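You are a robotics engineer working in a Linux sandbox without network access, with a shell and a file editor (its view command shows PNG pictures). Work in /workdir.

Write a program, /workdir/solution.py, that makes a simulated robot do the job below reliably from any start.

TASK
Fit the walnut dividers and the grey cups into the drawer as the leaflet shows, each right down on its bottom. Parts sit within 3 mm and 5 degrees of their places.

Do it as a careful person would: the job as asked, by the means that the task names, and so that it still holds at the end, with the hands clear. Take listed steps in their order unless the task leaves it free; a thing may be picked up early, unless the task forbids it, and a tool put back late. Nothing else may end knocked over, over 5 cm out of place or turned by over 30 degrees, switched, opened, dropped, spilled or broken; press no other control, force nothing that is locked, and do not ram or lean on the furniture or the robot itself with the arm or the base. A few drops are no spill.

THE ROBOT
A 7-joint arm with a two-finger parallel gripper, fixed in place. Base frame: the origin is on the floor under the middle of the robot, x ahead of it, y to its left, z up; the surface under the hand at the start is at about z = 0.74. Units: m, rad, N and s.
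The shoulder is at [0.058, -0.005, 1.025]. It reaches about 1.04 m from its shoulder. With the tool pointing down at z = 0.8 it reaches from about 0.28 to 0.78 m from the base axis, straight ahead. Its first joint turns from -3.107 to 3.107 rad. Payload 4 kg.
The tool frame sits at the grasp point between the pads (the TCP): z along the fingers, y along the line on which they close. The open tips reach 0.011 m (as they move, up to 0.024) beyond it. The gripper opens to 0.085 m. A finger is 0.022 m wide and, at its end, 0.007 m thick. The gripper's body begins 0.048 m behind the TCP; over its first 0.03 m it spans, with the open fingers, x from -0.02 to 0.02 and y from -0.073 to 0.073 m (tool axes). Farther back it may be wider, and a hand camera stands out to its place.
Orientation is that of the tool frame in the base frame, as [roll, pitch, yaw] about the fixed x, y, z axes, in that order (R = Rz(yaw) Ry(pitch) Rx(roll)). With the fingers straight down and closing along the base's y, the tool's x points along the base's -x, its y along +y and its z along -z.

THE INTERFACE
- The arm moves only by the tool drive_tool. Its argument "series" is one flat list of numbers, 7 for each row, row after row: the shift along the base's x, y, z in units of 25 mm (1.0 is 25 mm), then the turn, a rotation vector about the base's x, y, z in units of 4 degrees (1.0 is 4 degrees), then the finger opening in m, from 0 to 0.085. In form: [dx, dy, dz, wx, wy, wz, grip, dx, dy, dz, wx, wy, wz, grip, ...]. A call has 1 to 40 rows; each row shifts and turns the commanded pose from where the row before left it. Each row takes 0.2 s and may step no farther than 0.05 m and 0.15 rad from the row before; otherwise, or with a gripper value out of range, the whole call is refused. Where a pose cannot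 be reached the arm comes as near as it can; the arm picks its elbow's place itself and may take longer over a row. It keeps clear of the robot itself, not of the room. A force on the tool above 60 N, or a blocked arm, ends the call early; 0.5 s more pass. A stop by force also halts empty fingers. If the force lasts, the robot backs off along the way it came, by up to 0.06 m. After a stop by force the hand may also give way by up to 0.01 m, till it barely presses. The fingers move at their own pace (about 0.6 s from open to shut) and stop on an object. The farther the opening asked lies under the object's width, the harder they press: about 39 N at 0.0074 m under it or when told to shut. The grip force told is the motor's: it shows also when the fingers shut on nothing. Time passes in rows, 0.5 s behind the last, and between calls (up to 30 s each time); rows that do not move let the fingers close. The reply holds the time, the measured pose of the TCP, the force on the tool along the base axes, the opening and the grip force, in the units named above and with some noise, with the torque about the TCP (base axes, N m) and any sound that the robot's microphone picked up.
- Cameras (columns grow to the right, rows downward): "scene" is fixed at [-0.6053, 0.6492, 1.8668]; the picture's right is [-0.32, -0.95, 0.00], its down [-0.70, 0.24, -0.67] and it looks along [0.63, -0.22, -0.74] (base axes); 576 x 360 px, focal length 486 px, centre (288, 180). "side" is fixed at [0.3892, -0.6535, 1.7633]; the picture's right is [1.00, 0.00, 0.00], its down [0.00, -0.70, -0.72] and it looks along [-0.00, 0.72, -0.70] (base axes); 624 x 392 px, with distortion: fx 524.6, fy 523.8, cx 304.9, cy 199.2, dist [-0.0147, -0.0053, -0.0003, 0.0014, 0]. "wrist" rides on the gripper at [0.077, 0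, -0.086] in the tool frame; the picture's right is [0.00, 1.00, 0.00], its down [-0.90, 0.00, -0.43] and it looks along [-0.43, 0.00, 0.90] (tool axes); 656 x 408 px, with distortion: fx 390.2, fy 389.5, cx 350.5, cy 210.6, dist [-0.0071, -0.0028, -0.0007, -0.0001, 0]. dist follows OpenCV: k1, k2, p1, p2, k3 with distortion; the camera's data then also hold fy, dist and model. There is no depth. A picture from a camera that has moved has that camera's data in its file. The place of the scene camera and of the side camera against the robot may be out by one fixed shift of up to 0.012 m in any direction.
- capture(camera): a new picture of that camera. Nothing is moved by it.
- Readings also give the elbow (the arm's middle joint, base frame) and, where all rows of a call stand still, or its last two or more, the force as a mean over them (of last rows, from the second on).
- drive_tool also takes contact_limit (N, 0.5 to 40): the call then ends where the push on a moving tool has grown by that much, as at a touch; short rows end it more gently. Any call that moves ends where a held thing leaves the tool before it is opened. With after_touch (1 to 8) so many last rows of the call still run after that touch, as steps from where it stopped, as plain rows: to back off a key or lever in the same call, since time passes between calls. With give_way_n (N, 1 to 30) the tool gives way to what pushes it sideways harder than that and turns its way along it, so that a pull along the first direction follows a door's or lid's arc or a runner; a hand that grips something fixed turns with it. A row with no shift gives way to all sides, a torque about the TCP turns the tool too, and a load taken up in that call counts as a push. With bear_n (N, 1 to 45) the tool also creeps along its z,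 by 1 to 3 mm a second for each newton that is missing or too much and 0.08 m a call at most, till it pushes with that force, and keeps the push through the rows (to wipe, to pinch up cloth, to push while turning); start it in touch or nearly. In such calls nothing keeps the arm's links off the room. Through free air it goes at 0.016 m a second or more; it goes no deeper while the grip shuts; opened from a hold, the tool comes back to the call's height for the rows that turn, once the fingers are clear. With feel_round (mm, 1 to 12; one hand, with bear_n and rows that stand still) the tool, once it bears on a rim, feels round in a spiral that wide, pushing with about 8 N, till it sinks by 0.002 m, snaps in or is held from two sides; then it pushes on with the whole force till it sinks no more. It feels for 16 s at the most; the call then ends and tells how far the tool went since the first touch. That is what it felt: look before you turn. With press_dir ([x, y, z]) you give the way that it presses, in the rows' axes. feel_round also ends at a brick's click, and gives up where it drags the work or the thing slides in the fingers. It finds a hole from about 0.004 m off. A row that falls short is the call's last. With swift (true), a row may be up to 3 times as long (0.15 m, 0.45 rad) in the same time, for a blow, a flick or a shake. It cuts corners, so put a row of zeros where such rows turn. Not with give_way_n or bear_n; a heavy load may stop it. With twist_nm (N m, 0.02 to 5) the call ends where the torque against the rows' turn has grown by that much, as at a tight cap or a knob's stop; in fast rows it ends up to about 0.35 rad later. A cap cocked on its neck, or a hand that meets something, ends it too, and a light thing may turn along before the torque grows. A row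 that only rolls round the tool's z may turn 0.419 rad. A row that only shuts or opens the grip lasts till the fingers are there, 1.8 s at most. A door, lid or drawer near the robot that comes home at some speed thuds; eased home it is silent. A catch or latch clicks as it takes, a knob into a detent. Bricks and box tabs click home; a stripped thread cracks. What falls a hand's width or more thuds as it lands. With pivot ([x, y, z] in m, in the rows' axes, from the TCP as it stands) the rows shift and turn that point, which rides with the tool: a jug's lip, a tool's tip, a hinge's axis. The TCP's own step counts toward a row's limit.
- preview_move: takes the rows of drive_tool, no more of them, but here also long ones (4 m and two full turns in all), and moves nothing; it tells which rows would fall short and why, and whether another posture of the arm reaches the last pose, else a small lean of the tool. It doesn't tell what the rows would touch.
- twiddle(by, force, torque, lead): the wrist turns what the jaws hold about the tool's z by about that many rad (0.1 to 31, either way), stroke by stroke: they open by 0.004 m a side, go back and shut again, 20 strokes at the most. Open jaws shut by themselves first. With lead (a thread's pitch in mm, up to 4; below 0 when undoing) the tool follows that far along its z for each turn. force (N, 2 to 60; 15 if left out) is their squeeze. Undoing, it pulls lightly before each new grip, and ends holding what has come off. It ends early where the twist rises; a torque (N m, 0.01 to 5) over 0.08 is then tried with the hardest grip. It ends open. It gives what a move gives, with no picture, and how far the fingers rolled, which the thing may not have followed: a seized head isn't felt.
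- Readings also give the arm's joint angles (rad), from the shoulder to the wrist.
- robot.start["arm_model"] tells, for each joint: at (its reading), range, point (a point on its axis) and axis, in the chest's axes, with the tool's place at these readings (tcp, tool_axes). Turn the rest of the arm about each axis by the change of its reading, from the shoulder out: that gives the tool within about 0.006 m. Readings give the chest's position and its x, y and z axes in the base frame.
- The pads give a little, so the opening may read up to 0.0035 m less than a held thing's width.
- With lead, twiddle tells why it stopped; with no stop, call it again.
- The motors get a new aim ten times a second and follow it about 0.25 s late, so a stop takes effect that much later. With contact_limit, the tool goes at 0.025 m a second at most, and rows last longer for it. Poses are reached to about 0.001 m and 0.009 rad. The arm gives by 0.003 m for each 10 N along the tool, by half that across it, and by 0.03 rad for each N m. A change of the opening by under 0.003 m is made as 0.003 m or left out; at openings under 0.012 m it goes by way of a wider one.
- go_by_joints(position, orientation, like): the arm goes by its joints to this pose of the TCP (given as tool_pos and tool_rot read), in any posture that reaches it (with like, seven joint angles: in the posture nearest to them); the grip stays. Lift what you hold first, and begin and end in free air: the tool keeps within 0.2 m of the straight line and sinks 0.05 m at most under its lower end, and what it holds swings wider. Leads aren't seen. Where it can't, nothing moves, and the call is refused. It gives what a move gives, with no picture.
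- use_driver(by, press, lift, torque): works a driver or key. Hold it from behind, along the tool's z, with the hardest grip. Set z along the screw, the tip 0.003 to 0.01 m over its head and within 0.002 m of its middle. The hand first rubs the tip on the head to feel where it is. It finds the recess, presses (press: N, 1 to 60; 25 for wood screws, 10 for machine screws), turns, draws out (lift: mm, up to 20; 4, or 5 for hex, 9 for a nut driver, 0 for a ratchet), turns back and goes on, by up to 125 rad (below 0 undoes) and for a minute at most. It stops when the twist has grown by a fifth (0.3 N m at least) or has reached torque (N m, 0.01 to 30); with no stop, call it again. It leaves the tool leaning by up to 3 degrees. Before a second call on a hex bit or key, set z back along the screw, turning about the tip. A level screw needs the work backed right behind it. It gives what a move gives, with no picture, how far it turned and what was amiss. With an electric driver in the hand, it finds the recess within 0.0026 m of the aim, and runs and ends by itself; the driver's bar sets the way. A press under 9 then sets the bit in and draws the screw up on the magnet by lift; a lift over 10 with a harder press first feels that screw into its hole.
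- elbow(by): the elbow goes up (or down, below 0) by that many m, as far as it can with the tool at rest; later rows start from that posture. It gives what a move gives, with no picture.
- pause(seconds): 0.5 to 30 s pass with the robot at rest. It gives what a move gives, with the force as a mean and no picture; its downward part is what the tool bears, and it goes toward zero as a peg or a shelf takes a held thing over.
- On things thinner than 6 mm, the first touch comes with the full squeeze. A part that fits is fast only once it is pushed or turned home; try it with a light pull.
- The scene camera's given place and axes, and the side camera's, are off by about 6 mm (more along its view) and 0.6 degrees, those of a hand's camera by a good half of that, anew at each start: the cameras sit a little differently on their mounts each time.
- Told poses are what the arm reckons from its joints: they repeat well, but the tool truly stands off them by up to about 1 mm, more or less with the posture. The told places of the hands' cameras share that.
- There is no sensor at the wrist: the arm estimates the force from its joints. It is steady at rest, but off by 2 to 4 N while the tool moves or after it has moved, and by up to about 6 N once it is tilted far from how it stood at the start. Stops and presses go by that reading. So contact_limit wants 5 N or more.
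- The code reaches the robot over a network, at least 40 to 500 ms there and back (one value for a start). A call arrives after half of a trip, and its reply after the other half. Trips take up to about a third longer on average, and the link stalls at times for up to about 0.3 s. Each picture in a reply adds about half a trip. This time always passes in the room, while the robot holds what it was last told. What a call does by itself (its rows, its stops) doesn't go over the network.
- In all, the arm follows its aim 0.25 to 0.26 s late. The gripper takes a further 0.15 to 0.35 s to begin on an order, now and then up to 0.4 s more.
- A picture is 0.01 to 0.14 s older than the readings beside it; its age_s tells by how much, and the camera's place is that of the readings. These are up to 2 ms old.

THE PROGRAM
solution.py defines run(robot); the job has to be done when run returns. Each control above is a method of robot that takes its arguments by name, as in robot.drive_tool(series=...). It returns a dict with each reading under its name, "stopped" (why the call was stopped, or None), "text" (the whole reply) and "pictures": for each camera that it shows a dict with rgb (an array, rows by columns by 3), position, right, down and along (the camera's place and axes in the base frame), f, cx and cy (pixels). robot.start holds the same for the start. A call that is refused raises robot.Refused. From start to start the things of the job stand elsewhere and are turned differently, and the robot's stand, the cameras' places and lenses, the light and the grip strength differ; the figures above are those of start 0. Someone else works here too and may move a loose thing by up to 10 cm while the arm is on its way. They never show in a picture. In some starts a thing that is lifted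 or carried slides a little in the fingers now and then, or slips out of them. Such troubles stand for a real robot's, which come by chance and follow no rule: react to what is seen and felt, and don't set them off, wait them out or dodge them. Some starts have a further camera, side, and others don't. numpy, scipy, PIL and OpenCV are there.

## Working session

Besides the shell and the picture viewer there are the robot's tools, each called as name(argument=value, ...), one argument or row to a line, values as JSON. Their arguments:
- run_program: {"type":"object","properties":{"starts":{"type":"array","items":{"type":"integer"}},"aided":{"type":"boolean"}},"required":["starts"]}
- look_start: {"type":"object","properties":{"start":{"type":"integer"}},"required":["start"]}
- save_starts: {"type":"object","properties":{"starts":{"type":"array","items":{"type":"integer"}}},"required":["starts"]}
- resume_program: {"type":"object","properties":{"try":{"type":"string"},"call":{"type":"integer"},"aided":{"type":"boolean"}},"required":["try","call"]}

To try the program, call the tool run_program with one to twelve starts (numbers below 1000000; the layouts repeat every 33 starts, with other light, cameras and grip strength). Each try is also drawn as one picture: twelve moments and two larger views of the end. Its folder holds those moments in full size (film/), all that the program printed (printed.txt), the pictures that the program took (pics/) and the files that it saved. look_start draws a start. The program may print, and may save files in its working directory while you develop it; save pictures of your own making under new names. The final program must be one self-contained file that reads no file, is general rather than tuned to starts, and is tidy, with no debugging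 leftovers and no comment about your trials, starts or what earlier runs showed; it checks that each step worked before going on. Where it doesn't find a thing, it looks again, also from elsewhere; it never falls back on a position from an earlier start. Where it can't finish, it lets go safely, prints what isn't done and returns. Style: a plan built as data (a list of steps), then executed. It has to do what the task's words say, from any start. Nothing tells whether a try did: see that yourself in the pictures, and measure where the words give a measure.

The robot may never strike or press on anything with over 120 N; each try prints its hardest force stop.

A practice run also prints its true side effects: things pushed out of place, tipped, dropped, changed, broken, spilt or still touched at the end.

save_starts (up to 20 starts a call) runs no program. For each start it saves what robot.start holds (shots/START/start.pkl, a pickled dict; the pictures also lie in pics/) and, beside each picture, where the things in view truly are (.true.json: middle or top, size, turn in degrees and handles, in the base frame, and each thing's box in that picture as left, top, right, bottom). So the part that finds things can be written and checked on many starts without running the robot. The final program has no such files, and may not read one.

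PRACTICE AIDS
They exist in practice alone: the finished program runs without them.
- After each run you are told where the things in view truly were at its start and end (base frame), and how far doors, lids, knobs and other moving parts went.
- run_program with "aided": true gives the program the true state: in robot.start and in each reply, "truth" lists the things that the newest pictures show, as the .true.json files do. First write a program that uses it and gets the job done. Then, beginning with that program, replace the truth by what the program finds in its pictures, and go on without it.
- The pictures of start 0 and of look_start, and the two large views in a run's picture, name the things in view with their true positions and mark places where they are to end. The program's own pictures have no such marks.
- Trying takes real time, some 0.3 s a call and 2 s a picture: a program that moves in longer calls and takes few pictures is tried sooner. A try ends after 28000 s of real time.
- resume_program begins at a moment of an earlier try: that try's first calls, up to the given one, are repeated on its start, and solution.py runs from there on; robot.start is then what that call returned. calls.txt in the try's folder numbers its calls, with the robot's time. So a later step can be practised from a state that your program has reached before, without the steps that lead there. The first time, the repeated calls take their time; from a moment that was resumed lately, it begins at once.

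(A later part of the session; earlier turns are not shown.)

```bash
cd /workdir; cat src/p3_arm.py; sed -n 1,330p src/p4_job.py
```

```text
# ----------------------------------------------------------------------------------- the arm

CARRY = 0.91                # a height of the TCP at which a held part clears the drawer


class Trouble(Exception):
    """A step did not work."""


def azimuth(T):
    return np.arctan2(*(T[:2, 3] - SHOULDER[:2])[::-1])


def heading(T):
    """The tool's turn about the vertical, whatever its lean."""
    _, _, z, w = Rotation.from_matrix((T @ inv(FINGERS_DOWN))[:3, :3]).as_quat()
    return 2 * np.arctan2(z, w)


def roll(T):
    """About what the last joint reads at this pose."""
    return wrap(heading(T) - azimuth(T))


def stretch(T):
    """From the shoulder to the wrist at this pose of the tool."""
    return norm(carry(T, WRIST) - SHOULDER)


def wrist_angles(T):
    """About what the last two joints read at this pose, with the elbow straight up."""
    wrist, far = carry(T, WRIST), min(stretch(T), UPPER_ARM + FOREARM - MM)
    dip = np.arccos((FOREARM ** 2 + far ** 2 - UPPER_ARM ** 2) / (2 * FOREARM * far))
    forearm = pose(yaw=azimuth(pose(*wrist))) @ pitched(dip + np.arccos((wrist[2] - SHOULDER[2]) / stretch(T)))
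    x, y, z = (inv(forearm) @ T)[2, :3]
    return np.arccos(z), roll(T) + wrap(np.arctan2(y, x) - roll(T))


def leaned(T, point, angle):
    """The pose turned about a point, so that the wrist comes toward the robot."""
    return about(pose(*point, azimuth(pose(*point))), pitched(-angle)) @ T


def within_reach(T, point, limit=0.72, nearest=0.0):
    """The pose, leaned about a point no more than it takes to have the wrist neither too far nor too near."""
    def excess(option):
        return max(0, stretch(option) - limit, nearest - norm((carry(option, WRIST) - SHOULDER)[:2]))

    way = 1 if stretch(T) > limit else -1
    return min((leaned(T, point, way * angle) for angle in np.arange(0, 60, 0.5) * DEG), key=excess) if excess(T) else T


def between(a, b, share):
    T = np.eye(4)
    T[:3, :3] = twist(untwist(b @ inv(a)) * share)[:3, :3] @ a[:3, :3]
    T[:3, 3] = a[:3, 3] + share * (b[:3, 3] - a[:3, 3])
    return T


def difference(a, b):
    """The shift and the turn, in the base's axes, that lead from pose a to pose b."""
    return np.r_[b[:3, 3] - a[:3, 3], untwist(b @ inv(a))[3:]]


def rows_for(a, b, step):
    change = difference(a, b)
    return int(np.ceil(max(norm(change[:3]) / step, norm(change[3:]) / 0.13, 1e-6)))


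class Arm:
    """Moves the tool to poses, and keeps track of the pose that the arm was last told."""

    def __init__(self, robot):
        self.robot = robot
        self.read(robot.start)
        self.aim, self.grip = self.tool, WIDE_OPEN
        self.mount = inv(self.tool) @ camera_pose(robot.start["pictures"]["wrist"])

    def read(self, reply):
        self.tool = pose(*reply["tool_pos"])
        self.tool[:3, :3] = Rotation.from_euler("xyz", reply["tool_rot"]).as_matrix()
        self.force, self.squeeze = np.array(reply["wrist_force"]), reply["grasp_force"]
        self.opening, self.joints = reply["opening"], reply["joint angles"]
        self.short = next((reply[name] for name in reply if name.startswith("out of reach")), None)
        self.stopped = reply["stopped"] or self.short

    def drive(self, poses, **options):
        """One row for each pose. Tells whether all of them ran."""
        swings = 0
        while poses:
            way = [self.aim] + poses[:40]
            series = [float(v) for a, b in zip(way, way[1:])
                      for v in (*difference(a, b) / np.repeat([25 * MM, 4 * DEG], 3), self.grip)]
            self.read(self.robot.drive_tool(series=series, **options))
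            if not self.stopped:
                self.aim, poses = way[-1], poses[40:]
                continue
            row = int(np.clip(int((re.findall(r"row (\d+)", self.stopped) or [1])[0]), 1, len(way) - 1))
            self.aim = self.tool
            if "row's line" in self.stopped:
                line, gone = way[row][:3, 3] - way[row - 1][:3, 3], self.tool[:3, 3] - way[row - 1][:3, 3]
                self.aim = between(way[row - 1], way[row], np.clip(gone @ line / (line @ line + 1e-12), 0, 1))
                self.aim[2, 3] = self.tool[2, 3]
            cramped = "robot's body" in self.stopped
            if not (cramped or self.short) or swings == 4:
                return False
            swings += 1
            self.read(self.robot.elbow(by=-0.04 if cramped and self.joints[2] * self.joints[0] < 0 else 0.1))
            self.aim = self.tool
            poses = self.rows_to(way[row], 0.02) + poses[row:]
        return True

    def glide(self, poses):
        """Drives through free air and comes to rest."""
        if not self.drive(poses + poses[-1:]):
            raise Trouble(f"the arm was stopped on its way: {self.stopped}")

    def anchor(self, like=None):
        """Tells the arm its aim as a whole pose, since stops leave the sum of the rows in doubt."""
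        angles = Rotation.from_matrix(self.aim[:3, :3]).as_euler("xyz")
        with suppress(self.robot.Refused):
            self.read(self.robot.go_by_joints(position=self.aim[:3, 3].tolist(), orientation=angles.tolist(),
                                              like=like or self.joints))

    def set_elbow(self, target):
        """Keeps the elbow from drifting aside, and leans it away from the mast for work on the far left."""
        side, (_, shoulder, swing, elbow, _, wrist, last) = azimuth(self.aim), self.joints
        lean = float(np.clip(max(side, azimuth(target)) - 60 * DEG, 0, 0.6))
        if abs(swing + lean) > 0.3 or shoulder < 0:
            self.travel(raised(self.aim, max(0, CARRY - self.aim[2, 3])))
            self.anchor([side - lean, abs(shoulder), -lean, elbow, 0, wrist, last + wrap(roll(self.aim) - last)])

    def rows_to(self, target, step):
        count = rows_for(self.aim, target, step)
        return [between(self.aim, target, (n + 1) / count) for n in range(count)]

    def line(self, target, step=0.025, rest=0, **options):
        return self.drive(self.rows_to(target, step) + [target] * rest, **options)

        self.grip = opening
        self.drive([self.aim] * 2)

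    def travel(self, target, height=0.0, step=0.04):
        """Rises to the height, swings round the robot without winding up the wrist, and comes down."""
        ends = [raised(T, max(0, height - T[2, 3])) for T in (self.aim, target)]
        ends = [T if stretch(T) < 0.728 else within_reach(T, T[:3, 3], 0.728) for T in ends]
        rolls = [self.joints[6] + wrap(roll(ends[0]) - self.joints[6]), roll(ends[1])]
        polar = np.array([[azimuth(T), norm(T[:2, 3] - SHOULDER[:2]), T[2, 3], r] for T, r in zip(ends, rolls)])
        leans = [pose(yaw=-heading(T)) @ T for T in ends]
        fine = [between(self.aim, ends[0], s) for s in np.linspace(0, 1, 20)]
        for share in np.linspace(0, 1, 200):
            side, radius, z, turn = polar[0] + share * (polar[1] - polar[0])
            T = pose(yaw=side + turn) @ between(*leans, share)
            T[:3, 3] = SHOULDER[0] + radius * np.cos(side), SHOULDER[1] + radius * np.sin(side), z
            fine.append(pose(*(SHOULDER - carry(T, WRIST))[:2] * max(0, 1 - 0.728 / stretch(T))) @ T)
        fine += [between(ends[1], target, s) for s in np.linspace(0, 1, 20)]
        changes = np.array([difference(a, b) for a, b in zip(fine, fine[1:])])
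        way = np.r_[0, np.cumsum(np.maximum(norm(changes[:, :3], axis=1) / step, norm(changes[:, 3:], axis=1) / 0.14))]
        count = int(way[-1]) + 3
        speeds = np.minimum.reduce([np.ones(count), np.arange(1, count + 1) / 3, np.arange(count, 0, -1) / 3])
        marks = np.interp(np.cumsum(speeds) / speeds.sum() * way[-1], way, np.arange(len(fine)))
        poses = [between(fine[int(m)], fine[min(int(m) + 1, len(fine) - 1)], m % 1) for m in marks[:-1]]
        self.glide(poses + [target])

    def viewpoint(self, point, distance, like, up=8 * DEG):
        """The tool's pose, turned like the given one, for a picture that has the point so far up."""
        T = pose(*-like[:3, 3]) @ like
        T[:3, 3] = point - carry(T @ self.mount, distance * np.array([0, -np.sin(up), np.cos(up)]))
        return within_reach(T, point, 0.70, 0.36)

    def look(self):
        return View(self.robot.capture(camera="wrist")["pictures"]["wrist"], self.tool, self.mount, self.opening)

    def look_from(self, target):
        self.set_elbow(target)
        try:
            self.travel(target, CARRY)
        except Trouble:
            if not self.short:
                raise
        return self.look()


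# -------------------------------------------------------------------------- choosing a grasp

# grip: the tool's pose in the part's frame; goal: the part's next pose; spare: how far over the goal it is let go
Grasp = namedtuple("Grasp", "cost part grip goal spare", defaults=[0.0])


def seat_of(step, turn=0):
    return pose(step.x * MM, step.y * MM, FLOOR, (step.turn + turn) * DEG)


def width_of(kind, grip):
    return abs(grip[:3, 1]) @ np.ptp(KINDS[kind].solid.bounds, axis=1)


def jaws(part, grip):
    """The openings for going round a part, holding it and letting it go."""
    width = width_of(part.kind, grip)
    if width < 0.02:
        scooping = abs((part.pose @ grip)[2, 1]) > 0.9
        return 40 * MM if scooping else width + 8 * MM, 0.0, width + 8 * MM
    return tuple(width + np.array((14, -3, 6) if part.kind == "cup" else (10, -8, 6)) * MM)


def descent(across):
    """The steepest way down for fingers that close along this line."""
    way = across * across[2] - (0, 0, 1)
    return way / norm(way)


def has_room(tool, openings, bodies, margin=2.5 * MM):
    """Whether the hand keeps clear of the bodies. Its tips may come very near to what is under them."""
    return all(gap(carry(raised(tool, 2 * MM), hand_points(opening)), bodies) > margin for opening in openings)


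def apart_from(bodies, part, catalogue=KINDS):
    return [(solid, T) for solid, T in bodies
            if solid is not catalogue[part.kind].solid or norm(T[:3, 3] - part.pose[:3, 3]) > 10 * MM]


def grip_on(kind, side, tilt, bite):
    """The tool's pose in the part's frame, with the camera toward one side and tilted up on it."""
    tips = KINDS[kind].solid.bounds[2, 1] - bite * MM + 11 * MM * abs(np.sin(tilt))
    at_tips = pose(z=tips, yaw=side * DEG) @ pitched(-tilt) @ FINGERS_DOWN
    return at_tips @ pose(z=-tip_reach(width_of(kind, at_tips)))


def seating_grasps(step, part, drawer):
    """Grasps by the faces that take a standing part to its place. The fingers cannot follow a cup into its cell."""
    kind = KINDS[step.kind]
    for own in (0, 90) if step.kind == "cup" else (0,):
        turned = part._replace(pose=part.pose @ pose(yaw=own * DEG))
        for side, tilt, bite in lattice((0, 180), np.arange(-20, 51, 2) * DEG, kind.bites):
            grip = grip_on(step.kind, side, tilt, bite)
            cost = abs(tilt) + max(0, -tilt) + 0.2 * DEG * (25 - bite) ** 1.5
            spare = (bite - 12) * MM if step.kind == "cup" else 0.0
            for turn in kind.turns:
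                seat = drawer @ seat_of(step, turn)
                if stretch(raised(seat @ grip, spare + 0.1)) < 0.724:
                    yield Grasp(cost, turned, grip, seat, spare)


def loose_grips(part, bodies, tilts=range(-50, 71, 5)):
    """Cost and grip for the ways to take a part from above, however it lies, each as deep as there is room for."""
    solid, others = KINDS[part.kind].solid, apart_from(bodies, part)
    alongs = (0, -12, 12, -45, 45) if solid.size[0] > 0.1 else (0, -12, 12)
    for axis, side in lattice((0, 1, 2), (1, -1)):
        across, width = side * part.pose[:3, axis], solid.size[axis]
        if width > 0.07 or abs(across[2]) > 0.75:
            continue
        down, top = descent(across), np.eye(4)
        top[:3] = np.c_[np.cross(across, down), across, down, solid.surface(part.pose, down)]
        for tilt, along in lattice(tilts, alongs) * (DEG, MM):
            for depth in np.array([24, 18, 14, 11, 9, 8, 7, 6, 5, 4]) * MM:
                tips = top @ pose(along, 0, depth - 11 * MM * abs(np.sin(tilt))) @ pitched(tilt)
                tool = tips @ pose(z=-tip_reach(width))
                grip = inv(part.pose) @ tool
                if has_room(tool, [width], others) and has_room(tool, jaws(part, grip)[:1], bodies):
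                    yield 2 * abs(across[2]) + abs(along) / 0.03 + 6 * MM / depth, part, grip
                    break


def on_the_front(kind, y):
    """A divider's pose in the drawer's frame when it lies flat on the walnut front, its top edge jutting inward."""
    return pose(BOARD.bounds[0, 0] + 4 * MM + PLATE / 2, y, FRONT + KINDS[kind].solid.size[1] / 2, -np.pi / 2) @ rolled(np.pi / 2)


def scooping_grips(part, drawer):
    """Grips by the faces on a divider that lies on the front. The lower finger tips it up as they shut."""
    off = inv(drawer @ on_the_front(part.kind, 0)) @ part.pose
    if off[2, 2] > 0.99 and norm(off[1:3, 3]) < 5 * MM:
        tipped = part._replace(pose=about(drawer @ pose(BOARD.bounds[0, 1], 0, FRONT), pitched(22 * DEG)) @ part.pose)
        for side, tilt in lattice((0, 180), (0, 20 * DEG, 40 * DEG)):
            yield tilt, tipped, grip_on(part.kind, side, tilt, 17)


def free_spots(drawer, bodies):
    """The three handiest places on the table that have room for a cup."""
    spots = [drawer @ pose(x, y) for x, y in lattice(np.arange(-0.44, 0.45, 0.055), np.arange(-0.08, 0.21, 0.055))]
    spots = [pose(*T[:3, 3], azimuth(T)) for T in spots if gap(carry(T, [(0, 0, 0.08)]), bodies) > 0.079]
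    return sorted(spots, key=lambda T: abs(norm(T[:2, 3] - SHOULDER[:2]) - 0.53) + 0.1 * abs(azimuth(T)))[:3]


def righting_grasps(part, places, drawer, bodies):
    """Grasps that stand a part up in one of the places.

    At a higher cost they only bring it to where it can be taken better: a divider flat on the front,
    a cup on its side with its mouth neither toward the robot nor away from it.
    """
    solid, others = KINDS[part.kind].solid, apart_from(bodies, part)
    turns = solid.turnings({"cup": "O", "short divider": "D2"}.get(part.kind, "C2"))
    turns = [turn for turn in turns if part.kind != "cup" or turn[2, 2] + abs(turn[1, 2]) > 0.5]
    goals, scoops = [(0.0, place) for place in places], list(scooping_grips(part, drawer))
    if part.kind != "cup" and not scoops:
        goals += [(4 - 5 * y, drawer @ on_the_front(part.kind, y)) for y in (0.04, 0, -0.04)]
    goals = [(cost + 4 * (abs(turn[2, 2]) < 0.5), goal @ turn) for cost, goal in goals for turn in turns
             if gap(carry(raised(goal, 3 * MM), solid.rim), others) > 0.3 * MM]

    def stoop(tool):
        """The cost of the tool's lean. The wrist keeps clear of the robot, and of what lies beyond the work area."""
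        wrist = carry(tool, WRIST)
        x, y, _ = carry(inv(drawer), wrist)
        allowed = norm((wrist - SHOULDER)[:2]) > 0.27 and abs(x) < 0.63 and y < 0.3 and tool[2, 2] < -0.3
        return 2 + 2 * tool[2, 2] + 20 * max(0, azimuth(pose(*wrist)) - 85 * DEG) ** 2 if allowed else np.inf

    for cost, taken, grip in [*loose_grips(part, bodies), *scoops]:
        cost += stoop(taken.pose @ grip)
        for extra, goal in goals:
            if abs((goal @ grip)[2, 1]) < 0.1 and cost + stoop(goal @ grip) < np.inf:
                yield Grasp(cost + extra + stoop(goal @ grip), taken, grip, goal)


def strain(tool):
    """The cost of a pose to the arm. It may lean a little to make up for a lack of reach."""
    short = max(0, stretch(raised(tool, 20 * MM)) - 0.724)
    if short > 25 * MM or stretch(tool) < 0.3:
        return np.inf
    bend, spin = wrist_angles(tool)
    turn = max(abs(spin), abs(roll(tool)))
    if bend > 110 * DEG or turn > 165 * DEG:
        return np.inf
    return short / MM * 3 * DEG + 0.03 * turn + 5 * max(0, turn - 150 * DEG)


def choose_grasp(grasps, bodies):
    """The easiest of the grasps that have reach and room at both ends of the way, or None."""
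    options = []
    for grasp in grasps:
        taking, leaving = grasp.part.pose @ grasp.grip, raised(grasp.goal @ grasp.grip, grasp.spare)
        cost = grasp.cost + strain(taking) + strain(leaving) + 0.2 * stretch(taking)
        if cost < np.inf:
            options.append((cost, grasp, taking, leaving))
    for _, grasp, taking, leaving in sorted(options, key=lambda option: option[0]):
        (wide, _, free), width = jaws(grasp.part, grasp.grip), width_of(grasp.part.kind, grasp.grip)
        others = apart_from(bodies, grasp.part)
        if has_room(leaving, (free, width), others, 1.5 * MM) and has_room(taking, [wide], others):
            return grasp
    return None


def fingertips_on(solid, T, bodies):
    """The poses in which the shut hand has room to press on the middle of a body, the steepest first."""
    tools = [pose(yaw=yaw_of(T) + turn) @ pitched(tilt) @ FINGERS_DOWN
             for turn, tilt in lattice((0, 90, 180, 270), np.arange(-40, 41, 10)) * DEG]
    tools = [pose(*solid.surface(T, tool[:3, 2])) @ tool @ pose(z=-tip_reach(0) - 11 * MM * abs(tool[2, 0])) for tool in tools]
    return sorted((tool for tool in tools if has_room(tool, [0], bodies)), key=lambda tool: strain(tool) + 20 * tool[2, 2])


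def free_to_shift(tools, shifts, bodies):
    """The first of the poses from which the shut hand can make these shifts, or None."""
    return next((tool for tool in tools if all(
        strain(T) < np.inf and has_room(T, [0], bodies) for T in (pose(*shift) @ tool for shift in shifts))), None)


def choose_drag(part, bodies, blocks):
    """The tool's pose and its shifts that draw a divider to where the fingers have room round it, or None.

    An empty block in the way is shoved ahead by the divider, which then comes back a little.
    """
    solid, firm = KINDS[part.kind].solid, apart_from(bodies, part)
    tools, middle = fingertips_on(solid, part.pose, firm + blocks), carry(part.pose, solid.middle)
    core = carry(part.pose, np.clip(solid.rim, *(solid.bounds + (3 * MM, -3 * MM)).T))
    level = carry(part.pose, solid.rim)[:, 2].min() + solid.size[1] / 2
    flat = pose(*middle[:2], level, yaw_of(part.pose)) @ rolled(np.pi / 2) @ pose(*-solid.middle)
    outline, face = carry(raised(flat, 2 * MM), solid.rim), part.pose[:3, 1] * np.sign(part.pose[2, 1])

    def free_run(points, way, others):
        return next((s for s in np.arange(4, 160, 4) * MM if gap(points + s * way, others) == 0), 0.16)

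    options = []
    for turn in np.arange(0, 360, 22.5) * DEG:
        way = pose(yaw=yaw_of(flat) + turn)[:3, 0]
        if tools and way @ face < 0.75:             # the fingers cannot pull a steep face toward themselves
            runs = [free_run(outline, way, [block]) if way @ (block[1][:3, 3] - middle) > 0 else 1 for block in blocks]
            for distance, beyond in lattice(np.arange(8 * MM, free_run(core, way, firm) - 4 * MM, 8 * MM), (0, 17 * MM)):
                shoves = np.maximum(0, distance + beyond + 3 * MM - np.array(runs))
                options.append((distance + beyond + 4 * sum(shoves), way, distance, beyond, shoves))
    for _, way, distance, beyond, shoves in sorted(options, key=lambda option: option[0])[:300]:
        after = firm + [(block, pose(*s * way) @ T) for (block, T), s in zip(blocks, shoves)]
        moved = part._replace(pose=pose(*(distance - 3 * MM) * way) @ flat)
        if any(strain(moved.pose @ grip) < np.inf for _, _, grip in loose_grips(moved, after, [0])):
            shifts = [0 * way, (distance + beyond + 5 * MM) * way] + [(distance - 4 * MM) * way] * int(beyond > 0)
            tool = free_to_shift(tools, shifts, firm)
            if tool is not None:
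                return tool, shifts
    return None


# ------------------------------------------------------------------------ a part in the hand

class Load:
    """A part in the fingers. It may slide down in them, and it swivels easily about their tips."""

    SLIDES = (0.3, 1.5, 8, 0.1, 0.3, 0.4), [pose(z=-depth * MM) for depth in (0, 4, 8, 12, 16)]
    SWIVELS = (0.3, 1, 0.3, 0.1, 8, 0.4), [pitched(angle * DEG) for angle in (0, -4, 4, -8, 8)]

    def __init__(self, grasp, held, home):
        self.grasp, self.home, self.kind = grasp, home, grasp.part.kind
        self.solid = KINDS[self.kind].solid
        self.half = self.solid.bounds[0, 1]
        self.held = self.seen = held        # in the tool frame: as reckoned, and as the last picture had it
        self.slid = 0.0

    def tips(self):
        return pose(*carry(inv(self.seen), (0, 0, 0.02)))

    def moved(self, T, change):
        return T @ about(self.tips(), change)

    def compare(self, view, motions, others=()):
        """Which of these motions since the last picture fits this one best: its match, and its shift and turn."""
        (doubt, starts), guess, pivot = motions, view.tool @ self.seen, self.tips()
        fits = [fit([view], self.solid, guess, doubt, others, (7, 5, 3, 2, 2), self.moved(guess, start), pivot)
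                for start in starts]
        found = max(fits, key=lambda f: f.match + 0.05 * (f is fits[0]))
        return found.match, untwist(inv(guess @ pivot) @ found.pose @ pivot)

    def slide(self, depth):
        self.slid += depth
        self.held = self.held @ pose(z=-depth)

    def check(self, view):
        """Takes in a slide since the grasp. Tells how far beside the middle of the fingers the part appears."""
        match, change = self.compare(view, self.SLIDES)
        note("   hand", match, change / U)
        if match < 0.75 * KINDS[self.kind].match or change[2] > 4 * MM:
            raise Trouble(f"the {self.kind} does not sit in the fingers as it was taken")
        self.held = self.moved(self.held, pose(yaw=change[5]))
        if change[2] < -3 * MM:
            self.slide(-change[2] - 0.7 * MM)
        self.seen = self.moved(self.seen, twist(change))
        aside = self.seen[1, 3] - self.held[1, 3]
        self.seen = pose(y=-aside) @ self.seen
        return aside

    def settle(self, view):
        """Takes in how the part has moved since a grasp of any sort."""
        _, across, ahead = self.grasp.grip[:3, :3].T
        if width_of(self.kind, self.grasp.grip) < 0.02 and ahead[2] < -0.5:
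            depth = -self.compare(view, self.SLIDES)[1][2]
            return self.slide(depth * (depth > 3 * MM))
        starts = [twist(np.r_[ahead * depth * MM, across * angle * DEG]) for depth, angle in lattice((0, 6, 12), (0, -10, 10))]
        match, change = self.compare(view, ((3, 3, 3, 5, 5, 5), starts))
        note("   settle", match, change / U)
        if match > 0.6:
            self.held = self.seen = self.moved(self.seen, twist(change))

    def follow(self, view, others):
        """Takes in a slide or a swivel since the last picture."""
        (match, swivel), (rival, slide) = (self.compare(view, m, others) for m in (self.SWIVELS, self.SLIDES))
        note("   follow", match, swivel[4] / DEG, rival, slide[2] / MM)
        if slide[2] < -2 * MM and rival > match - 0.03 and (rival > match + 0.05 or abs(swivel[4]) > 1.5 * DEG):
            self.slide(-slide[2])
            self.seen = self.moved(self.seen, twist(slide))
            if rival < match + 0.05:
                raise Trouble(f"the {self.kind} has moved in the fingers")
        else:
            self.held = self.moved(self.held, pitched(swivel[4]))
            self.seen = self.moved(self.seen, twist(swivel))


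GENTLE = 7                  # N
# Where to try next if a part does not go in: mm away from the end that was held up, and mm across.
OFFSETS = [(0, 0), (0.7, 0), (0.3, 0.8), (0.3, -0.8), (1.5, 0), (0.7, 1.5), (0.7, -1.5)]
RUB = [(0, 0), (1, 0), (1, 1), (0, 1), (-1, 1), (-1, 0), (-1, -1), (0, -1), (1, -1), (0, 0),
       (-1, 1), (-1, -1), (0, 0), (1, 1), (0, 0)]


def ledges(step):
    """The heights of a part's bottom at which it has to slip into grooves, notches or a cell."""
    if step.kind == "long divider":
        return [WALL]
    if step.kind == "crossbar":
        return [WALL, FLOOR + PLATE / 2]
    return [WALL, FLOOR + PLATE] if step.y or step.kind == "cup" else [FLOOR + PLATE]


class Insertion:
    """Lowers the part in hand into its place, ledge by ledge."""

    def __init__(self, job, step):
        self.job, self.arm, self.load = job, job.arm, job.load
        self.seat, self.ledges = inv(job.drawer) @ job.load.grasp.goal, ledges(step)
        self.margin = 4 * MM + self.load.half * DEG         # above a ledge, the part is clear of it
        self.depth = 3 * MM + self.load.half * 3 * DEG      # below it, an end that is held up shows
        self.inward = -np.sign(step.y) * self.seat[1, :2] * (step.kind == "short divider")
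        self.shift = np.zeros(2)
        self.steer_by_load()

    def steer_by_load(self):
        self.unslid = self.load.held @ pose(z=self.load.slid)

    def at(self, height, aside=(0, 0), yaw=0):
        """The tool's pose that has the part's bottom at this height over the table."""
        part = pose(*(self.shift + aside), height - FLOOR + self.load.slid, yaw)
        return self.job.drawer @ self.seat @ part @ inv(self.unslid)

    def offset(self):
        return untwist(inv(self.job.drawer @ self.seat) @ self.arm.tool @ self.load.held)

    def ends(self):
        bottom = [(-self.load.half, 0, 0), (self.load.half, 0, 0)]
        return carry(inv(self.job.drawer) @ self.arm.tool @ self.load.held, bottom)[:, 2]

    def height(self):
        return self.ends().mean()

    def see_drawer(self, view):
        found = fit([view], self.job.filled, self.job.drawer, (2, 2, 0.5, 0.05, 0.05, 0.3),
```

```bash
cd /workdir; sed -n 331,802p src/p4_job.py
```

```text
                    [(self.load.solid, view.tool @ self.load.seen)], pivot=pose(*self.seat[:2, 3], WALL))
        note("   drawer", found.match, untwist(inv(self.job.drawer @ self.seat) @ found.pose @ self.seat) / U, "ends", self.ends() / MM, true_part(self.arm.tool @ self.load.held))
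        if found.match > 0.55:
            self.job.drawer = found.pose
        return found.match > 0.55

    def approach(self):
        for _ in range(3):
            self.arm.travel(self.at(FRONT + self.margin + 2 * MM), CARRY)
            view = self.arm.look()
            self.arm.mount = pose(y=-self.load.check(view)) @ self.arm.mount
            view.camera = view.tool @ self.arm.mount
            if self.see_drawer(view):
                return
            self.job.find_drawer()
        raise Trouble("the drawer is not where it was")

    def line_up(self, height):
        """Over the place. The wrist ignores small turns, so it is brought to its heading by larger ones."""
        self.steer_by_load()
        self.arm.glide(self.arm.rows_to(self.at(height), 0.015))
        self.arm.anchor()
        for kick in (1.2, -1.5, 1.8, -2.1, 2.4, -2.7):
            note("   settle", self.offset() / U)
            if abs(self.offset()[5]) * self.load.half < 0.4 * MM:
                break
            self.arm.glide([self.at(height, yaw=kick * DEG), self.at(height)])

    def push(self, ledge, below):
        """Down past a ledge. Once one end is in, a long part swings a little so that the other finds its groove."""
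        start = min(ledge + self.margin, self.height())
        rows = self.arm.rows_to(self.at(start), 5 * MM)
        rows += [self.at(height) for height in np.arange(start, below - 3 * MM, -1.5 * MM)[1:]]
        for n, height in enumerate(np.arange(below - 4 * MM, below - self.depth, -MM)):
            rows.append(self.at(height, yaw=(1, 0, -1, 0)[n % 4] * DEG * (self.load.half > 0.05)))
        free = self.arm.drive(rows + [self.at(below - self.depth)], contact_limit=GENTLE)
        note("  push", ledge / MM, self.shift / MM, free, self.offset() / U, self.arm.force)
        if not free and ledge != self.ledges[0]:
            pressed = self.height() - 3 * MM
            self.arm.drive([self.at(pressed, 1.5 * MM * np.array(aside)) for aside in RUB])
            note("  rub", pressed / MM, self.offset() / U, self.arm.force)
            if self.height() < pressed + MM:
                free = self.arm.line(self.at(below - self.depth), 1.5 * MM, contact_limit=GENTLE)
                note("  push on", free, self.offset() / U, self.arm.force)

    def clear(self, ledge):
        """Gets both ends past a ledge. A picture may make too much of a slide, so a slid part goes deeper."""
        first, held_up = ledge == self.ledges[0], 0
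        base = 0.6 * MM * self.inward if first else self.shift
        for away, across in OFFSETS:
            self.shift = base + np.array([-held_up * away, across]) * MM
            if first:
                self.line_up(ledge + self.margin)
            below = ledge - min(self.load.slid, 4 * MM)
            self.push(ledge, below)
            view = self.arm.look()
            self.load.follow(view, [(self.job.filled, self.job.drawer)])
            self.see_drawer(view)
            if self.ends().max() < below - self.depth / 2 - 0.5 * MM:
                self.shift = self.shift - 0.6 * MM * self.inward * first
                return
            slope = np.diff(self.ends())[0]
            held_up = np.sign(slope) * (abs(slope) > self.depth / 2)
            swivel = abs(untwist(inv(self.unslid) @ self.load.held)[4])
            note("  FAILED", ledge / MM, "swivel", swivel / DEG, "held up", held_up)
            if first:
                self.arm.line(raised(self.arm.aim, ledge + self.margin - self.ends().min()), 6 * MM)
            elif swivel > 4 * DEG:
                break
            else:
                self.arm.line(raised(self.arm.aim, 4 * MM))
        raise Trouble(f"the {self.load.kind} does not go in")

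    def sink(self):
        """Down till the part meets the floor, or as far as the fingers may go."""
        lowest = FLOOR - self.load.slid + (self.load.grasp.spare or -3 * MM)
        rows = self.arm.rows_to(self.at(min(FLOOR + 16 * MM, self.height())), 4 * MM)
        rows += [self.at(height) for height in np.arange(lowest, min(FLOOR + 16 * MM, self.height()), 1.5 * MM)[::-1]]
        free = self.arm.drive(rows, contact_limit=GENTLE)
        note("  sink", self.shift / MM, free, self.offset() / U, self.arm.force)

    def run(self):
        self.approach()
        for ledge in self.ledges:
            self.clear(ledge)
        self.sink()


# ----------------------------------------------------------------------------------- the job

STRAIGHT_DOWN = 17 * DEG    # the tool's tilt at which the camera looks straight down
SURVEY = [(-0.28, -0.06), (-0.45, -0.06), (-0.45, 0.18), (-0.3, 0.18), (-0.08, 0.18), (0.16, 0.18),
          (0.38, 0.18), (0.42, -0.06), (0.26, -0.06)]
OUTSKIRTS = [(0.45, 0.28), (-0.48, 0.26)]
# Where along its half length a part is pressed till it is right down, and with how many N.
PRESSES = [(0, GENTLE), (0, 15), (0.5, 15), (-0.5, 15), (0, 15), (0.8, 20), (-0.8, 20), (0, 20)]


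class Job:
    def __init__(self, robot):
        self.robot, self.arm = robot, Arm(robot)
        self.drawer, self.filled, self.done = None, DRAWER, []
        self.parts, self.blocks = [], []                # what stands on the table
        self.first_blocks = []                          # where the blocks stood before one was shoved aside
        self.tried = []                                 # the tool's poses in this step's tries at righting a part
        self.load = self.fallen = self.doubted = None
        self.surveys = 0

    def bodies(self, blocks=True):
        loose = self.parts + [self.fallen] * (self.fallen is not None)
        return [(self.filled, self.drawer), (TABLE, self.drawer)] + shapes(loose) + shapes(self.blocks * blocks, BLOCKS)

    def grasp_for_seating(self, step, parts, bodies):
        return choose_grasp((grasp for part in parts for grasp in seating_grasps(step, part, self.drawer)), bodies)

    def grasp_for_righting(self, step, part):
        """A grasp that brings the part nearer to being seated. One that was tried before counts as worse."""
        bodies, thickness = self.bodies(), KINDS[part.kind].solid.size[1]
        others = apart_from(bodies, part)
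        places = free_spots(self.drawer, others) if part.kind == "cup" else [
            block.pose @ slot for block in self.blocks for slot in BLOCKS[block.kind].slots
            if KINDS[block.kind].solid.size[1] == thickness]
        places = [T for T in places if self.grasp_for_seating(step, [Part(part.kind, T)], others)]

        def weighed(grasp):
            repeats = sum(norm((grasp.part.pose @ grasp.grip - tool) * (1, 1, 1, 20)) < 0.3 for tool in self.tried)
            return grasp._replace(cost=grasp.cost + repeats)

        grasp = choose_grasp(map(weighed, righting_grasps(part, places, self.drawer, bodies)), bodies)
        note("RIGHT", len(places), grasp and (grasp.cost, width_of(grasp.part.kind, grasp.grip) / MM, (grasp.part.pose @ grasp.grip)[:3, 2], (grasp.goal @ grasp.grip)[:3, 2], carry(inv(self.drawer), grasp.goal[:3, 3]) / MM))
        if grasp:
            self.tried.append(grasp.part.pose @ grasp.grip)
        return grasp

    def look_at(self, frame, x, y, distance, facing=90, tilt=STRAIGHT_DOWN):
        """A picture of the point x, y of a frame on the table."""
        like = pose(yaw=yaw_of(frame) + facing * DEG) @ pitched(-tilt) @ FINGERS_DOWN
        return self.arm.look_from(self.arm.viewpoint(carry(frame, [x, y, 0.05]), distance, like))

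    def places_to_look(self):
        """Where the drawer was last, where the scene camera has it, and then all round the robot's front."""
        if self.drawer is not None:
            yield self.drawer
        spotted = spot_drawer([View(self.robot.capture(camera="scene")["pictures"]["scene"])])
        if spotted is not None:
            yield spotted
        for side in np.array([30, 0, 60, -30]) * DEG:
            yield pose(z=TABLE_Z, yaw=side) @ pose(0.5, yaw=-np.pi / 2)

    def find_drawer(self):
        """Gets a good picture of the drawer from right above it."""
        for rough in self.places_to_look():
            for _ in range(3):
                view = self.look_at(rough, 0, 0, 0.42)
                spotted = spot_drawer([view])
                if spotted is None:
                    break
                found = max((fit([view], self.filled, spotted @ pose(yaw=turn), (15, 10, 5, 0.5, 0.5, 3),
                                 reaches=(12, 10, 8, 6, 4, 3, 2)) for turn in (0, np.pi)), key=lambda f: f.match)
                note("drawer", found.match, untwist(found.pose) / MM)
                above, rough = norm(difference(rough, found.pose)) < 0.1, levelled(found.pose, TABLE_Z)
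                if above and found.match > 0.65:
                    self.drawer = rough
                    return view, found
        raise Trouble("the drawer is nowhere to be seen")

    def calibrate(self):
        """Finds the drawer, and learns from it how the camera sits on the hand."""
        for _ in range(3):
            views, fits = map(list, zip(self.find_drawer()))
            for x, y, facing in [(0.1, 0, 90), (0.1, 0, 180), (-0.1, 0, 90), (-0.1, 0, 0)]:
                views.append(self.look_at(self.drawer, x, y, 0.24, facing, 0))
                fits.append(search(views[-1:], DRAWER, fits[0].pose, (8, 8, 5, 0.5, 0.5, 1), span=8 * MM))
            if min(found.match for found in fits) > 0.55:
                correction, self.drawer = calibrate(views, fits)
                self.arm.mount = self.arm.mount @ correction
                note("calib", [(round(float(f.match), 2), f.count) for f in fits], untwist(correction) / U, untwist(self.drawer) / MM)
                return
        raise Trouble("the drawer cannot be made out")

    def survey(self):
        """Looks for the parts that stand on the table, each time from other places."""
        shift = 0.06 * np.array([np.sin(2.4 * self.surveys), np.cos(2.4 * self.surveys)]) * (self.surveys > 0)
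        self.surveys += 1
        views = [self.look_at(self.drawer, *(point + shift), 0.40) for point in SURVEY]
        self.parts = spot_parts(views, self.drawer)
        seen = spot_blocks(views, self.drawer, self.parts)
        self.blocks = seen + [old for old in self.blocks if sum(new.kind == old.kind for new in seen) < BLOCKS[old.kind].count
                              and all(norm((old.pose - new.pose)[:2, 3]) > 0.06 for new in seen)]
        if self.doubted:
            self.forget(self.doubted)
        self.doubted = None
        note("survey", len(self.parts), len(self.blocks), [(p.kind[:2], *(carry(inv(self.drawer), p.pose[:3, 3])[:2] / MM).round().astype(int).tolist()) for p in self.parts])
        return views

    def forget(self, part):
        self.parts = [p for p in self.parts if p.kind != part.kind or norm(difference(p.pose, part.pose)[:2]) > 0.015]

    def remember(self, kind, T):
        """Takes a part for standing or for fallen, by its pose. A short divider may stand either way up."""
        if kind == "short divider":
            T = max(T @ KINDS[kind].solid.turnings("D2"), key=lambda way: way[2, 2])
        if T[2, 2] > 0.998:
            self.parts.append(Part(kind, levelled(T, T[2, 3])))
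        else:
            self.fallen = Part(kind, T)

    def spot_fallen(self, views, kind, hint=None):
        self.fallen = None
        known = self.parts + [Part(step.kind, self.drawer @ seat_of(step)) for step in self.done]
        alike = shapes(part for part in known if (part.kind == "cup") == (kind == "cup")) + [(BOARD, self.drawer)]
        found = spot_fallen(views, self.drawer, kind, self.bodies(), alike, hint)
        self.fallen = found and Part(kind, found.pose)
        return found

    def take_stock(self, kind):
        """Looks where everything is now, and for a fallen part if one of this kind is missing."""
        self.arm.grip, self.fallen = WIDE_OPEN, None
        views = [self.find_drawer()[0]] + self.survey()
        if sum(one.kind == kind for one in self.parts + self.done) < sum(step.kind == kind for step in PLAN):
            self.spot_fallen(views + [self.look_at(self.drawer, *point, 0.40) for point in OUTSKIRTS], kind)

    def refit(self, views, block):
        found = search(views, BLOCKS[block.kind].solid, block.pose, (5, 5, 0.3, 0.1, 0.1, 3), apart_from(self.bodies(), block, BLOCKS))
        note("  refit", found.match, found.count, untwist(inv(block.pose) @ found.pose)[[0, 1, 5]] / U[[0, 1, 5]])
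        return block._replace(pose=found.pose) if found.match > 0.7 and found.count > 150 else block

    def locate_fallen(self):
        """Looks at the fallen part from three sides, and again if it was not where these looks were aimed."""
        kind, solid = self.fallen.kind, KINDS[self.fallen.kind].solid
        self.arm.grip = WIDE_OPEN
        for _ in range(3):
            middle, views = carry(self.fallen.pose, solid.middle), []
            for aside, ahead in np.array([(-20, 12), (20, 12), (0, -20)]) * (1.5 if kind == "cup" else 1) * DEG:
                like = self.drawer @ rolled(ahead) @ pitched(aside) @ pose(yaw=np.pi / 2) @ pitched(-STRAIGHT_DOWN)
                views.append(self.arm.look_from(self.arm.viewpoint(middle, 0.23 + solid.size[0] / 2, like @ FINGERS_DOWN, 4 * DEG)))
            found = self.spot_fallen(views, kind, self.fallen.pose)
            if not found:
                break
            note("LOCATED", kind, found.match, true_part(found.pose, solid.middle))
            rests = gap(carry(found.pose, solid.rim), apart_from(self.bodies(), self.fallen)) < 0.01
            if rests and found.match > KINDS[kind].match + 0.06 and norm(carry(found.pose, solid.middle) - middle) < 0.04:
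                self.blocks, self.fallen = [self.refit(views, block) for block in self.blocks], None
                return self.remember(kind, found.pose)
        self.fallen = None
        raise Trouble(f"the fallen {kind} cannot be made out")

    def sight(self, grasp):
        """Looks at a standing part from close by. Gives the grasp on the part as it stands now."""
        arm, part, kind = self.arm, grasp.part, KINDS[grasp.part.kind]
        tool, half = part.pose @ grasp.grip, kind.solid.bounds[0, 1]
        end = carry(part.pose, [half * grasp.grip[0, 0], 0, kind.solid.bounds[2, 1]])
        arm.grip = WIDE_OPEN
        views = []
        if half > 0.05:
            aslant = part.pose @ rolled(-18 * DEG * np.sign(carry(inv(part.pose), SHOULDER)[1])) @ grasp.grip
            views.append(arm.look_from(arm.viewpoint(carry(part.pose, [0, 0, PLATE]), 0.15 + 1.4 * half, aslant, 0)))
        views.append(arm.look_from(arm.viewpoint(end, 0.14 + 0.7 * half, tool, 11 * DEG)))
        found = search(views, kind.solid, part.pose, (5, 5, 0.3, 0.1, 0.1, 4), apart_from(self.bodies(), part), 4 * MM)
        note("PICK", part.kind, "tilt", np.degrees(np.arccos(np.clip(-tool[2, 2], -1, 1))), "roll", roll(tool) / DEG, "seen", found.match, found.count, untwist(inv(part.pose) @ found.pose) / U, true_part(found.pose))
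        if found.match < kind.match or part.kind == "cup" and hollowness(views, found.pose) < 1.2:
            self.doubted = part
            raise Trouble(f"the {part.kind} does not stand as it seemed to")
        return grasp._replace(part=part._replace(pose=found.pose))

    def pick(self, grasp, height=0.0):
        """Comes to a part at this height, takes it and lifts it clear."""
        arm, part = self.arm, grasp.part
        tool = part.pose @ grasp.grip
        off = lambda shift: within_reach(pose(*shift) @ tool, carry(tool, [0, 0, 0.02]) + shift, 0.73)
        arm.grip, tight, _ = jaws(part, grasp.grip)
        arm.travel(off(-36 * MM * descent(tool[:3, 1])), height)
        if not arm.line(off(np.zeros(3)), 5 * MM, contact_limit=10) and norm(difference(tool, arm.tool)[:3]) > 2 * MM:
            raise Trouble(f"the fingers met something beside the {part.kind}")
        arm.set_grip(tight)
        if arm.squeeze < 10 and tight:
            arm.set_grip(tight - 3.5 * MM)
        note("shut", arm.opening / MM, difference(tool, arm.tool) / U, arm.force, arm.squeeze)
        if abs(arm.opening - width_of(part.kind, grasp.grip)) > 3.5 * MM:
            raise Trouble(f"the fingers did not close on the {part.kind}")

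        # The fingers square the part and bring it to their middle; the rest of their error stays.
        held = inv(grasp.grip @ twist(untwist(inv(tool) @ arm.tool) * (1, 0, 1, 0, 1, 0)))
        home = arm.tool @ held
        self.load = Load(grasp, held, levelled(home, home[2, 3]) if part.pose[2, 2] > 0.999 else home)
        self.forget(part)
        if not arm.drive([off(np.array([0, 0, rise * MM])) for rise in (2, 5, 10, 16, 24, 36, 50, 60)]):
            raise Trouble(f"the {part.kind} did not come up: {arm.stopped}")

    def holds(self):
        return self.load is not None and self.arm.opening > width_of(self.load.kind, self.load.grasp.grip) - 4 * MM

    def let_go(self):
        """Opens the fingers a little and draws them up."""
        self.arm.set_grip(min(self.arm.opening + 7 * MM, WIDE_OPEN))
        self.load = None
        self.arm.line(raised(self.arm.aim, 0.06))

    def put_down(self, goal):
        """Stands the part in hand in a slot or on the table, or lays it down."""
        arm, load, upright = self.arm, self.load, abs(goal[2, 2]) > 0.999

        def over(height, across=0):
            place = raised(goal @ pose(y=across * MM), height)
            return within_reach(place @ inv(load.held), carry(place, load.solid.middle), 0.73)

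        arm.set_elbow(goal)
        arm.travel(over(45 * MM), CARRY + load.half * abs((arm.tool @ load.held)[2, 0]))
        load.settle(arm.look())
        arm.anchor()
        for across in (0, 1, -1, 2, -2, 3, -3, 4, -4, 5, -5, 0) if upright and load.kind != "cup" else [0]:
            arm.glide(arm.rows_to(over(24 * MM, across), 0.01))
            arm.line(over(-7 * MM, across), 2 * MM, contact_limit=GENTLE)
            height = (arm.tool @ load.held - goal)[2, 3]
            note("put down", across, height / MM, load.slid / MM, arm.force)
            if height < 9 * MM:
                break
        self.remember(load.kind, goal)
        self.let_go()

    def drag(self, tool, shifts):
        """Presses the shut fingers on a thing and draws it over the table."""
        arm = self.arm
        arm.grip = 0.0
        arm.travel(tool @ pose(z=-35 * MM), CARRY)
        if not arm.line(tool @ pose(z=12 * MM), 3 * MM, contact_limit=GENTLE):
            for step in np.diff(shifts, axis=0):
                arm.drive([arm.aim] * 2 + arm.rows_to(pose(*step) @ arm.aim, 3 * MM), bear_n=10)
                arm.aim = arm.aim @ pose(z=(inv(arm.aim) @ arm.tool)[2, 3])
        arm.line(arm.aim @ pose(z=-0.06), 0.01)

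    def stand_up(self, step):
        """Makes a move toward standing the fallen part up. Tells whether there was a way."""
        self.locate_fallen()
        if not self.fallen:
            return True
        grasp = self.grasp_for_righting(step, self.fallen)
        if grasp:
            self.pick(grasp, CARRY)
            self.fallen = None
            self.put_down(grasp.goal)
            return True
        drag = step.kind != "cup" and choose_drag(self.fallen, self.bodies(blocks=False), shapes(self.blocks, BLOCKS))
        note("DRAG", drag and (carry(inv(self.drawer), drag[0][:3, 3]) / MM, (np.array(drag[1]) @ self.drawer[:3, :3])[1:, :2].ravel() / MM))
        if drag:
            self.first_blocks = self.first_blocks or self.blocks
            self.drag(*drag)
            self.take_stock(step.kind)
        return bool(drag)

    def take(self, step):
        """Picks a part for the step. One that has fallen, or has no room for the hand, is first stood up elsewhere."""
        for _ in range(7):
            if self.fallen and self.stand_up(step):
                continue
            among = [part for part in self.parts if part.kind == step.kind]
            grasp = self.grasp_for_seating(step, among, self.bodies())
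            if grasp:
                return self.pick(self.sight(grasp))
            grasp = next(filter(None, (self.grasp_for_righting(step, part) for part in among)), None)
            if not grasp:
                break
            self.pick(self.sight(grasp))
            self.put_down(grasp.goal)
        raise Trouble(f"no {step.kind} can be taken")

    def press_home(self, step):
        """Presses on a part in its place. The height of the touch tells whether it is right down."""
        arm, (_, half), _, (_, top) = self.arm, *KINDS[step.kind].solid.bounds
        arm.grip, turn = 0.047 if step.kind == "cup" else 0.0, heading(arm.aim)
        for along, force in PRESSES:
            spot = carry(self.drawer @ seat_of(step), [along * half * (half > 0.05), 0, top])
            touch = pose(*spot, turn) @ FINGERS_DOWN @ pose(z=-tip_reach(arm.grip))
            clear = raised(touch, max(0.035, arm.aim[2, 3] - touch[2, 3]))
            arm.travel(clear)
            rows = arm.rows_to(raised(touch, 4 * MM), 4 * MM) + [raised(touch, h * MM) for h in range(3, -6, -1)]
            met = not arm.drive(rows, contact_limit=force)
            height = arm.tool[2, 3] - touch[2, 3]
            note("  PRESS", along, met, height / MM, arm.force, true_part(self.drawer @ seat_of(step)))
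            arm.line(clear, 0.015)
            if height < -3 * MM:
                break
            if not along and height < 2.8 * MM:
                return
        raise Trouble(f"the {step.kind} is not right down in its place")

    def put_back(self):
        self.arm.line(raised(self.arm.aim, np.clip(CARRY - self.arm.aim[2, 3], 0, 0.08)), 6 * MM)
        self.put_down(self.load.home)

    def recover(self, kind):
        """Puts back what is still in hand; otherwise looks where everything is now."""
        if self.holds():
            return self.put_back()
        self.let_go()
        self.take_stock(kind)

    def fell_in_place(self, step):
        """Whether the part that was lost is the right way up in its place."""
        if self.fallen is None:
            return False
        solid, off = KINDS[step.kind].solid, inv(self.drawer @ seat_of(step)) @ self.fallen.pose
        upright = off[2, 2] > 0.9 or step.kind == "short divider"
        return upright and norm(carry(off, solid.middle) - solid.middle) < 4 * MM

    def fit_part(self, step):
        self.tried = []
        for attempt in range(10):
            try:
                if attempt:
                    self.recover(step.kind)
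                if self.fell_in_place(step):
                    self.fallen = None
                else:
                    self.take(step)
                    Insertion(self, step).run()
                    self.let_go()
                self.press_home(step)
            except (Trouble, self.robot.Refused) as trouble:
                note("TROUBLE", str(trouble)[:100])
                continue
            self.filled = self.filled.joined(KINDS[step.kind].solid, seat_of(step))
            self.done.append(step)
            return
        raise Trouble(f"the {step.kind} could not be fitted")

    def tidy(self):
        """Draws back the blocks that were shoved aside."""
        for _ in range(4):
            ways = [(block, min(((first.pose - block.pose)[:3, 3] for first in self.first_blocks), key=norm, default=0))
                    for block in self.blocks]
            block, shift = max(ways, key=lambda way: norm(way[1]), default=(None, 0))
            if norm(shift) < 0.03:
                return
            shifts = [0 * shift, shift]
            bodies = self.bodies(blocks=False)
            tool = free_to_shift(fingertips_on(BLOCKS[block.kind].solid, block.pose, bodies), shifts, bodies)
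            note("TIDY", block.kind, shift / MM, tool is not None)
            if tool is None or norm(shift) > 0.1:
                break
            self.drag(tool, shifts)
            self.arm.grip = WIDE_OPEN
            self.survey()
        raise Trouble("a block is not back in its place")

    def withdraw(self):
        """Stands what is still in hand back in its place, and lifts the hand clear."""
        with suppress(Trouble, self.robot.Refused):
            if self.holds():
                self.put_back()
        with suppress(Trouble, self.robot.Refused):
            self.let_go()
            self.arm.travel(raised(self.arm.aim, max(0, 1.0 - self.arm.aim[2, 3])))


U = np.repeat([MM, DEG], 3)


def run(robot):
    job = Job(robot)
    try:
        job.calibrate()
        job.survey()
        for step in PLAN:
            mark(job)
            job.fit_part(step)
        job.tidy()
    except (Trouble, robot.Refused) as trouble:
        print(f"Stopped: {trouble}.")
    job.withdraw()
    for step in PLAN[len(job.done):]:
        print(f"Not done: the {step.kind} of panel {step.panel}, at x {step.x} mm, y {step.y} mm in the drawer.")
```

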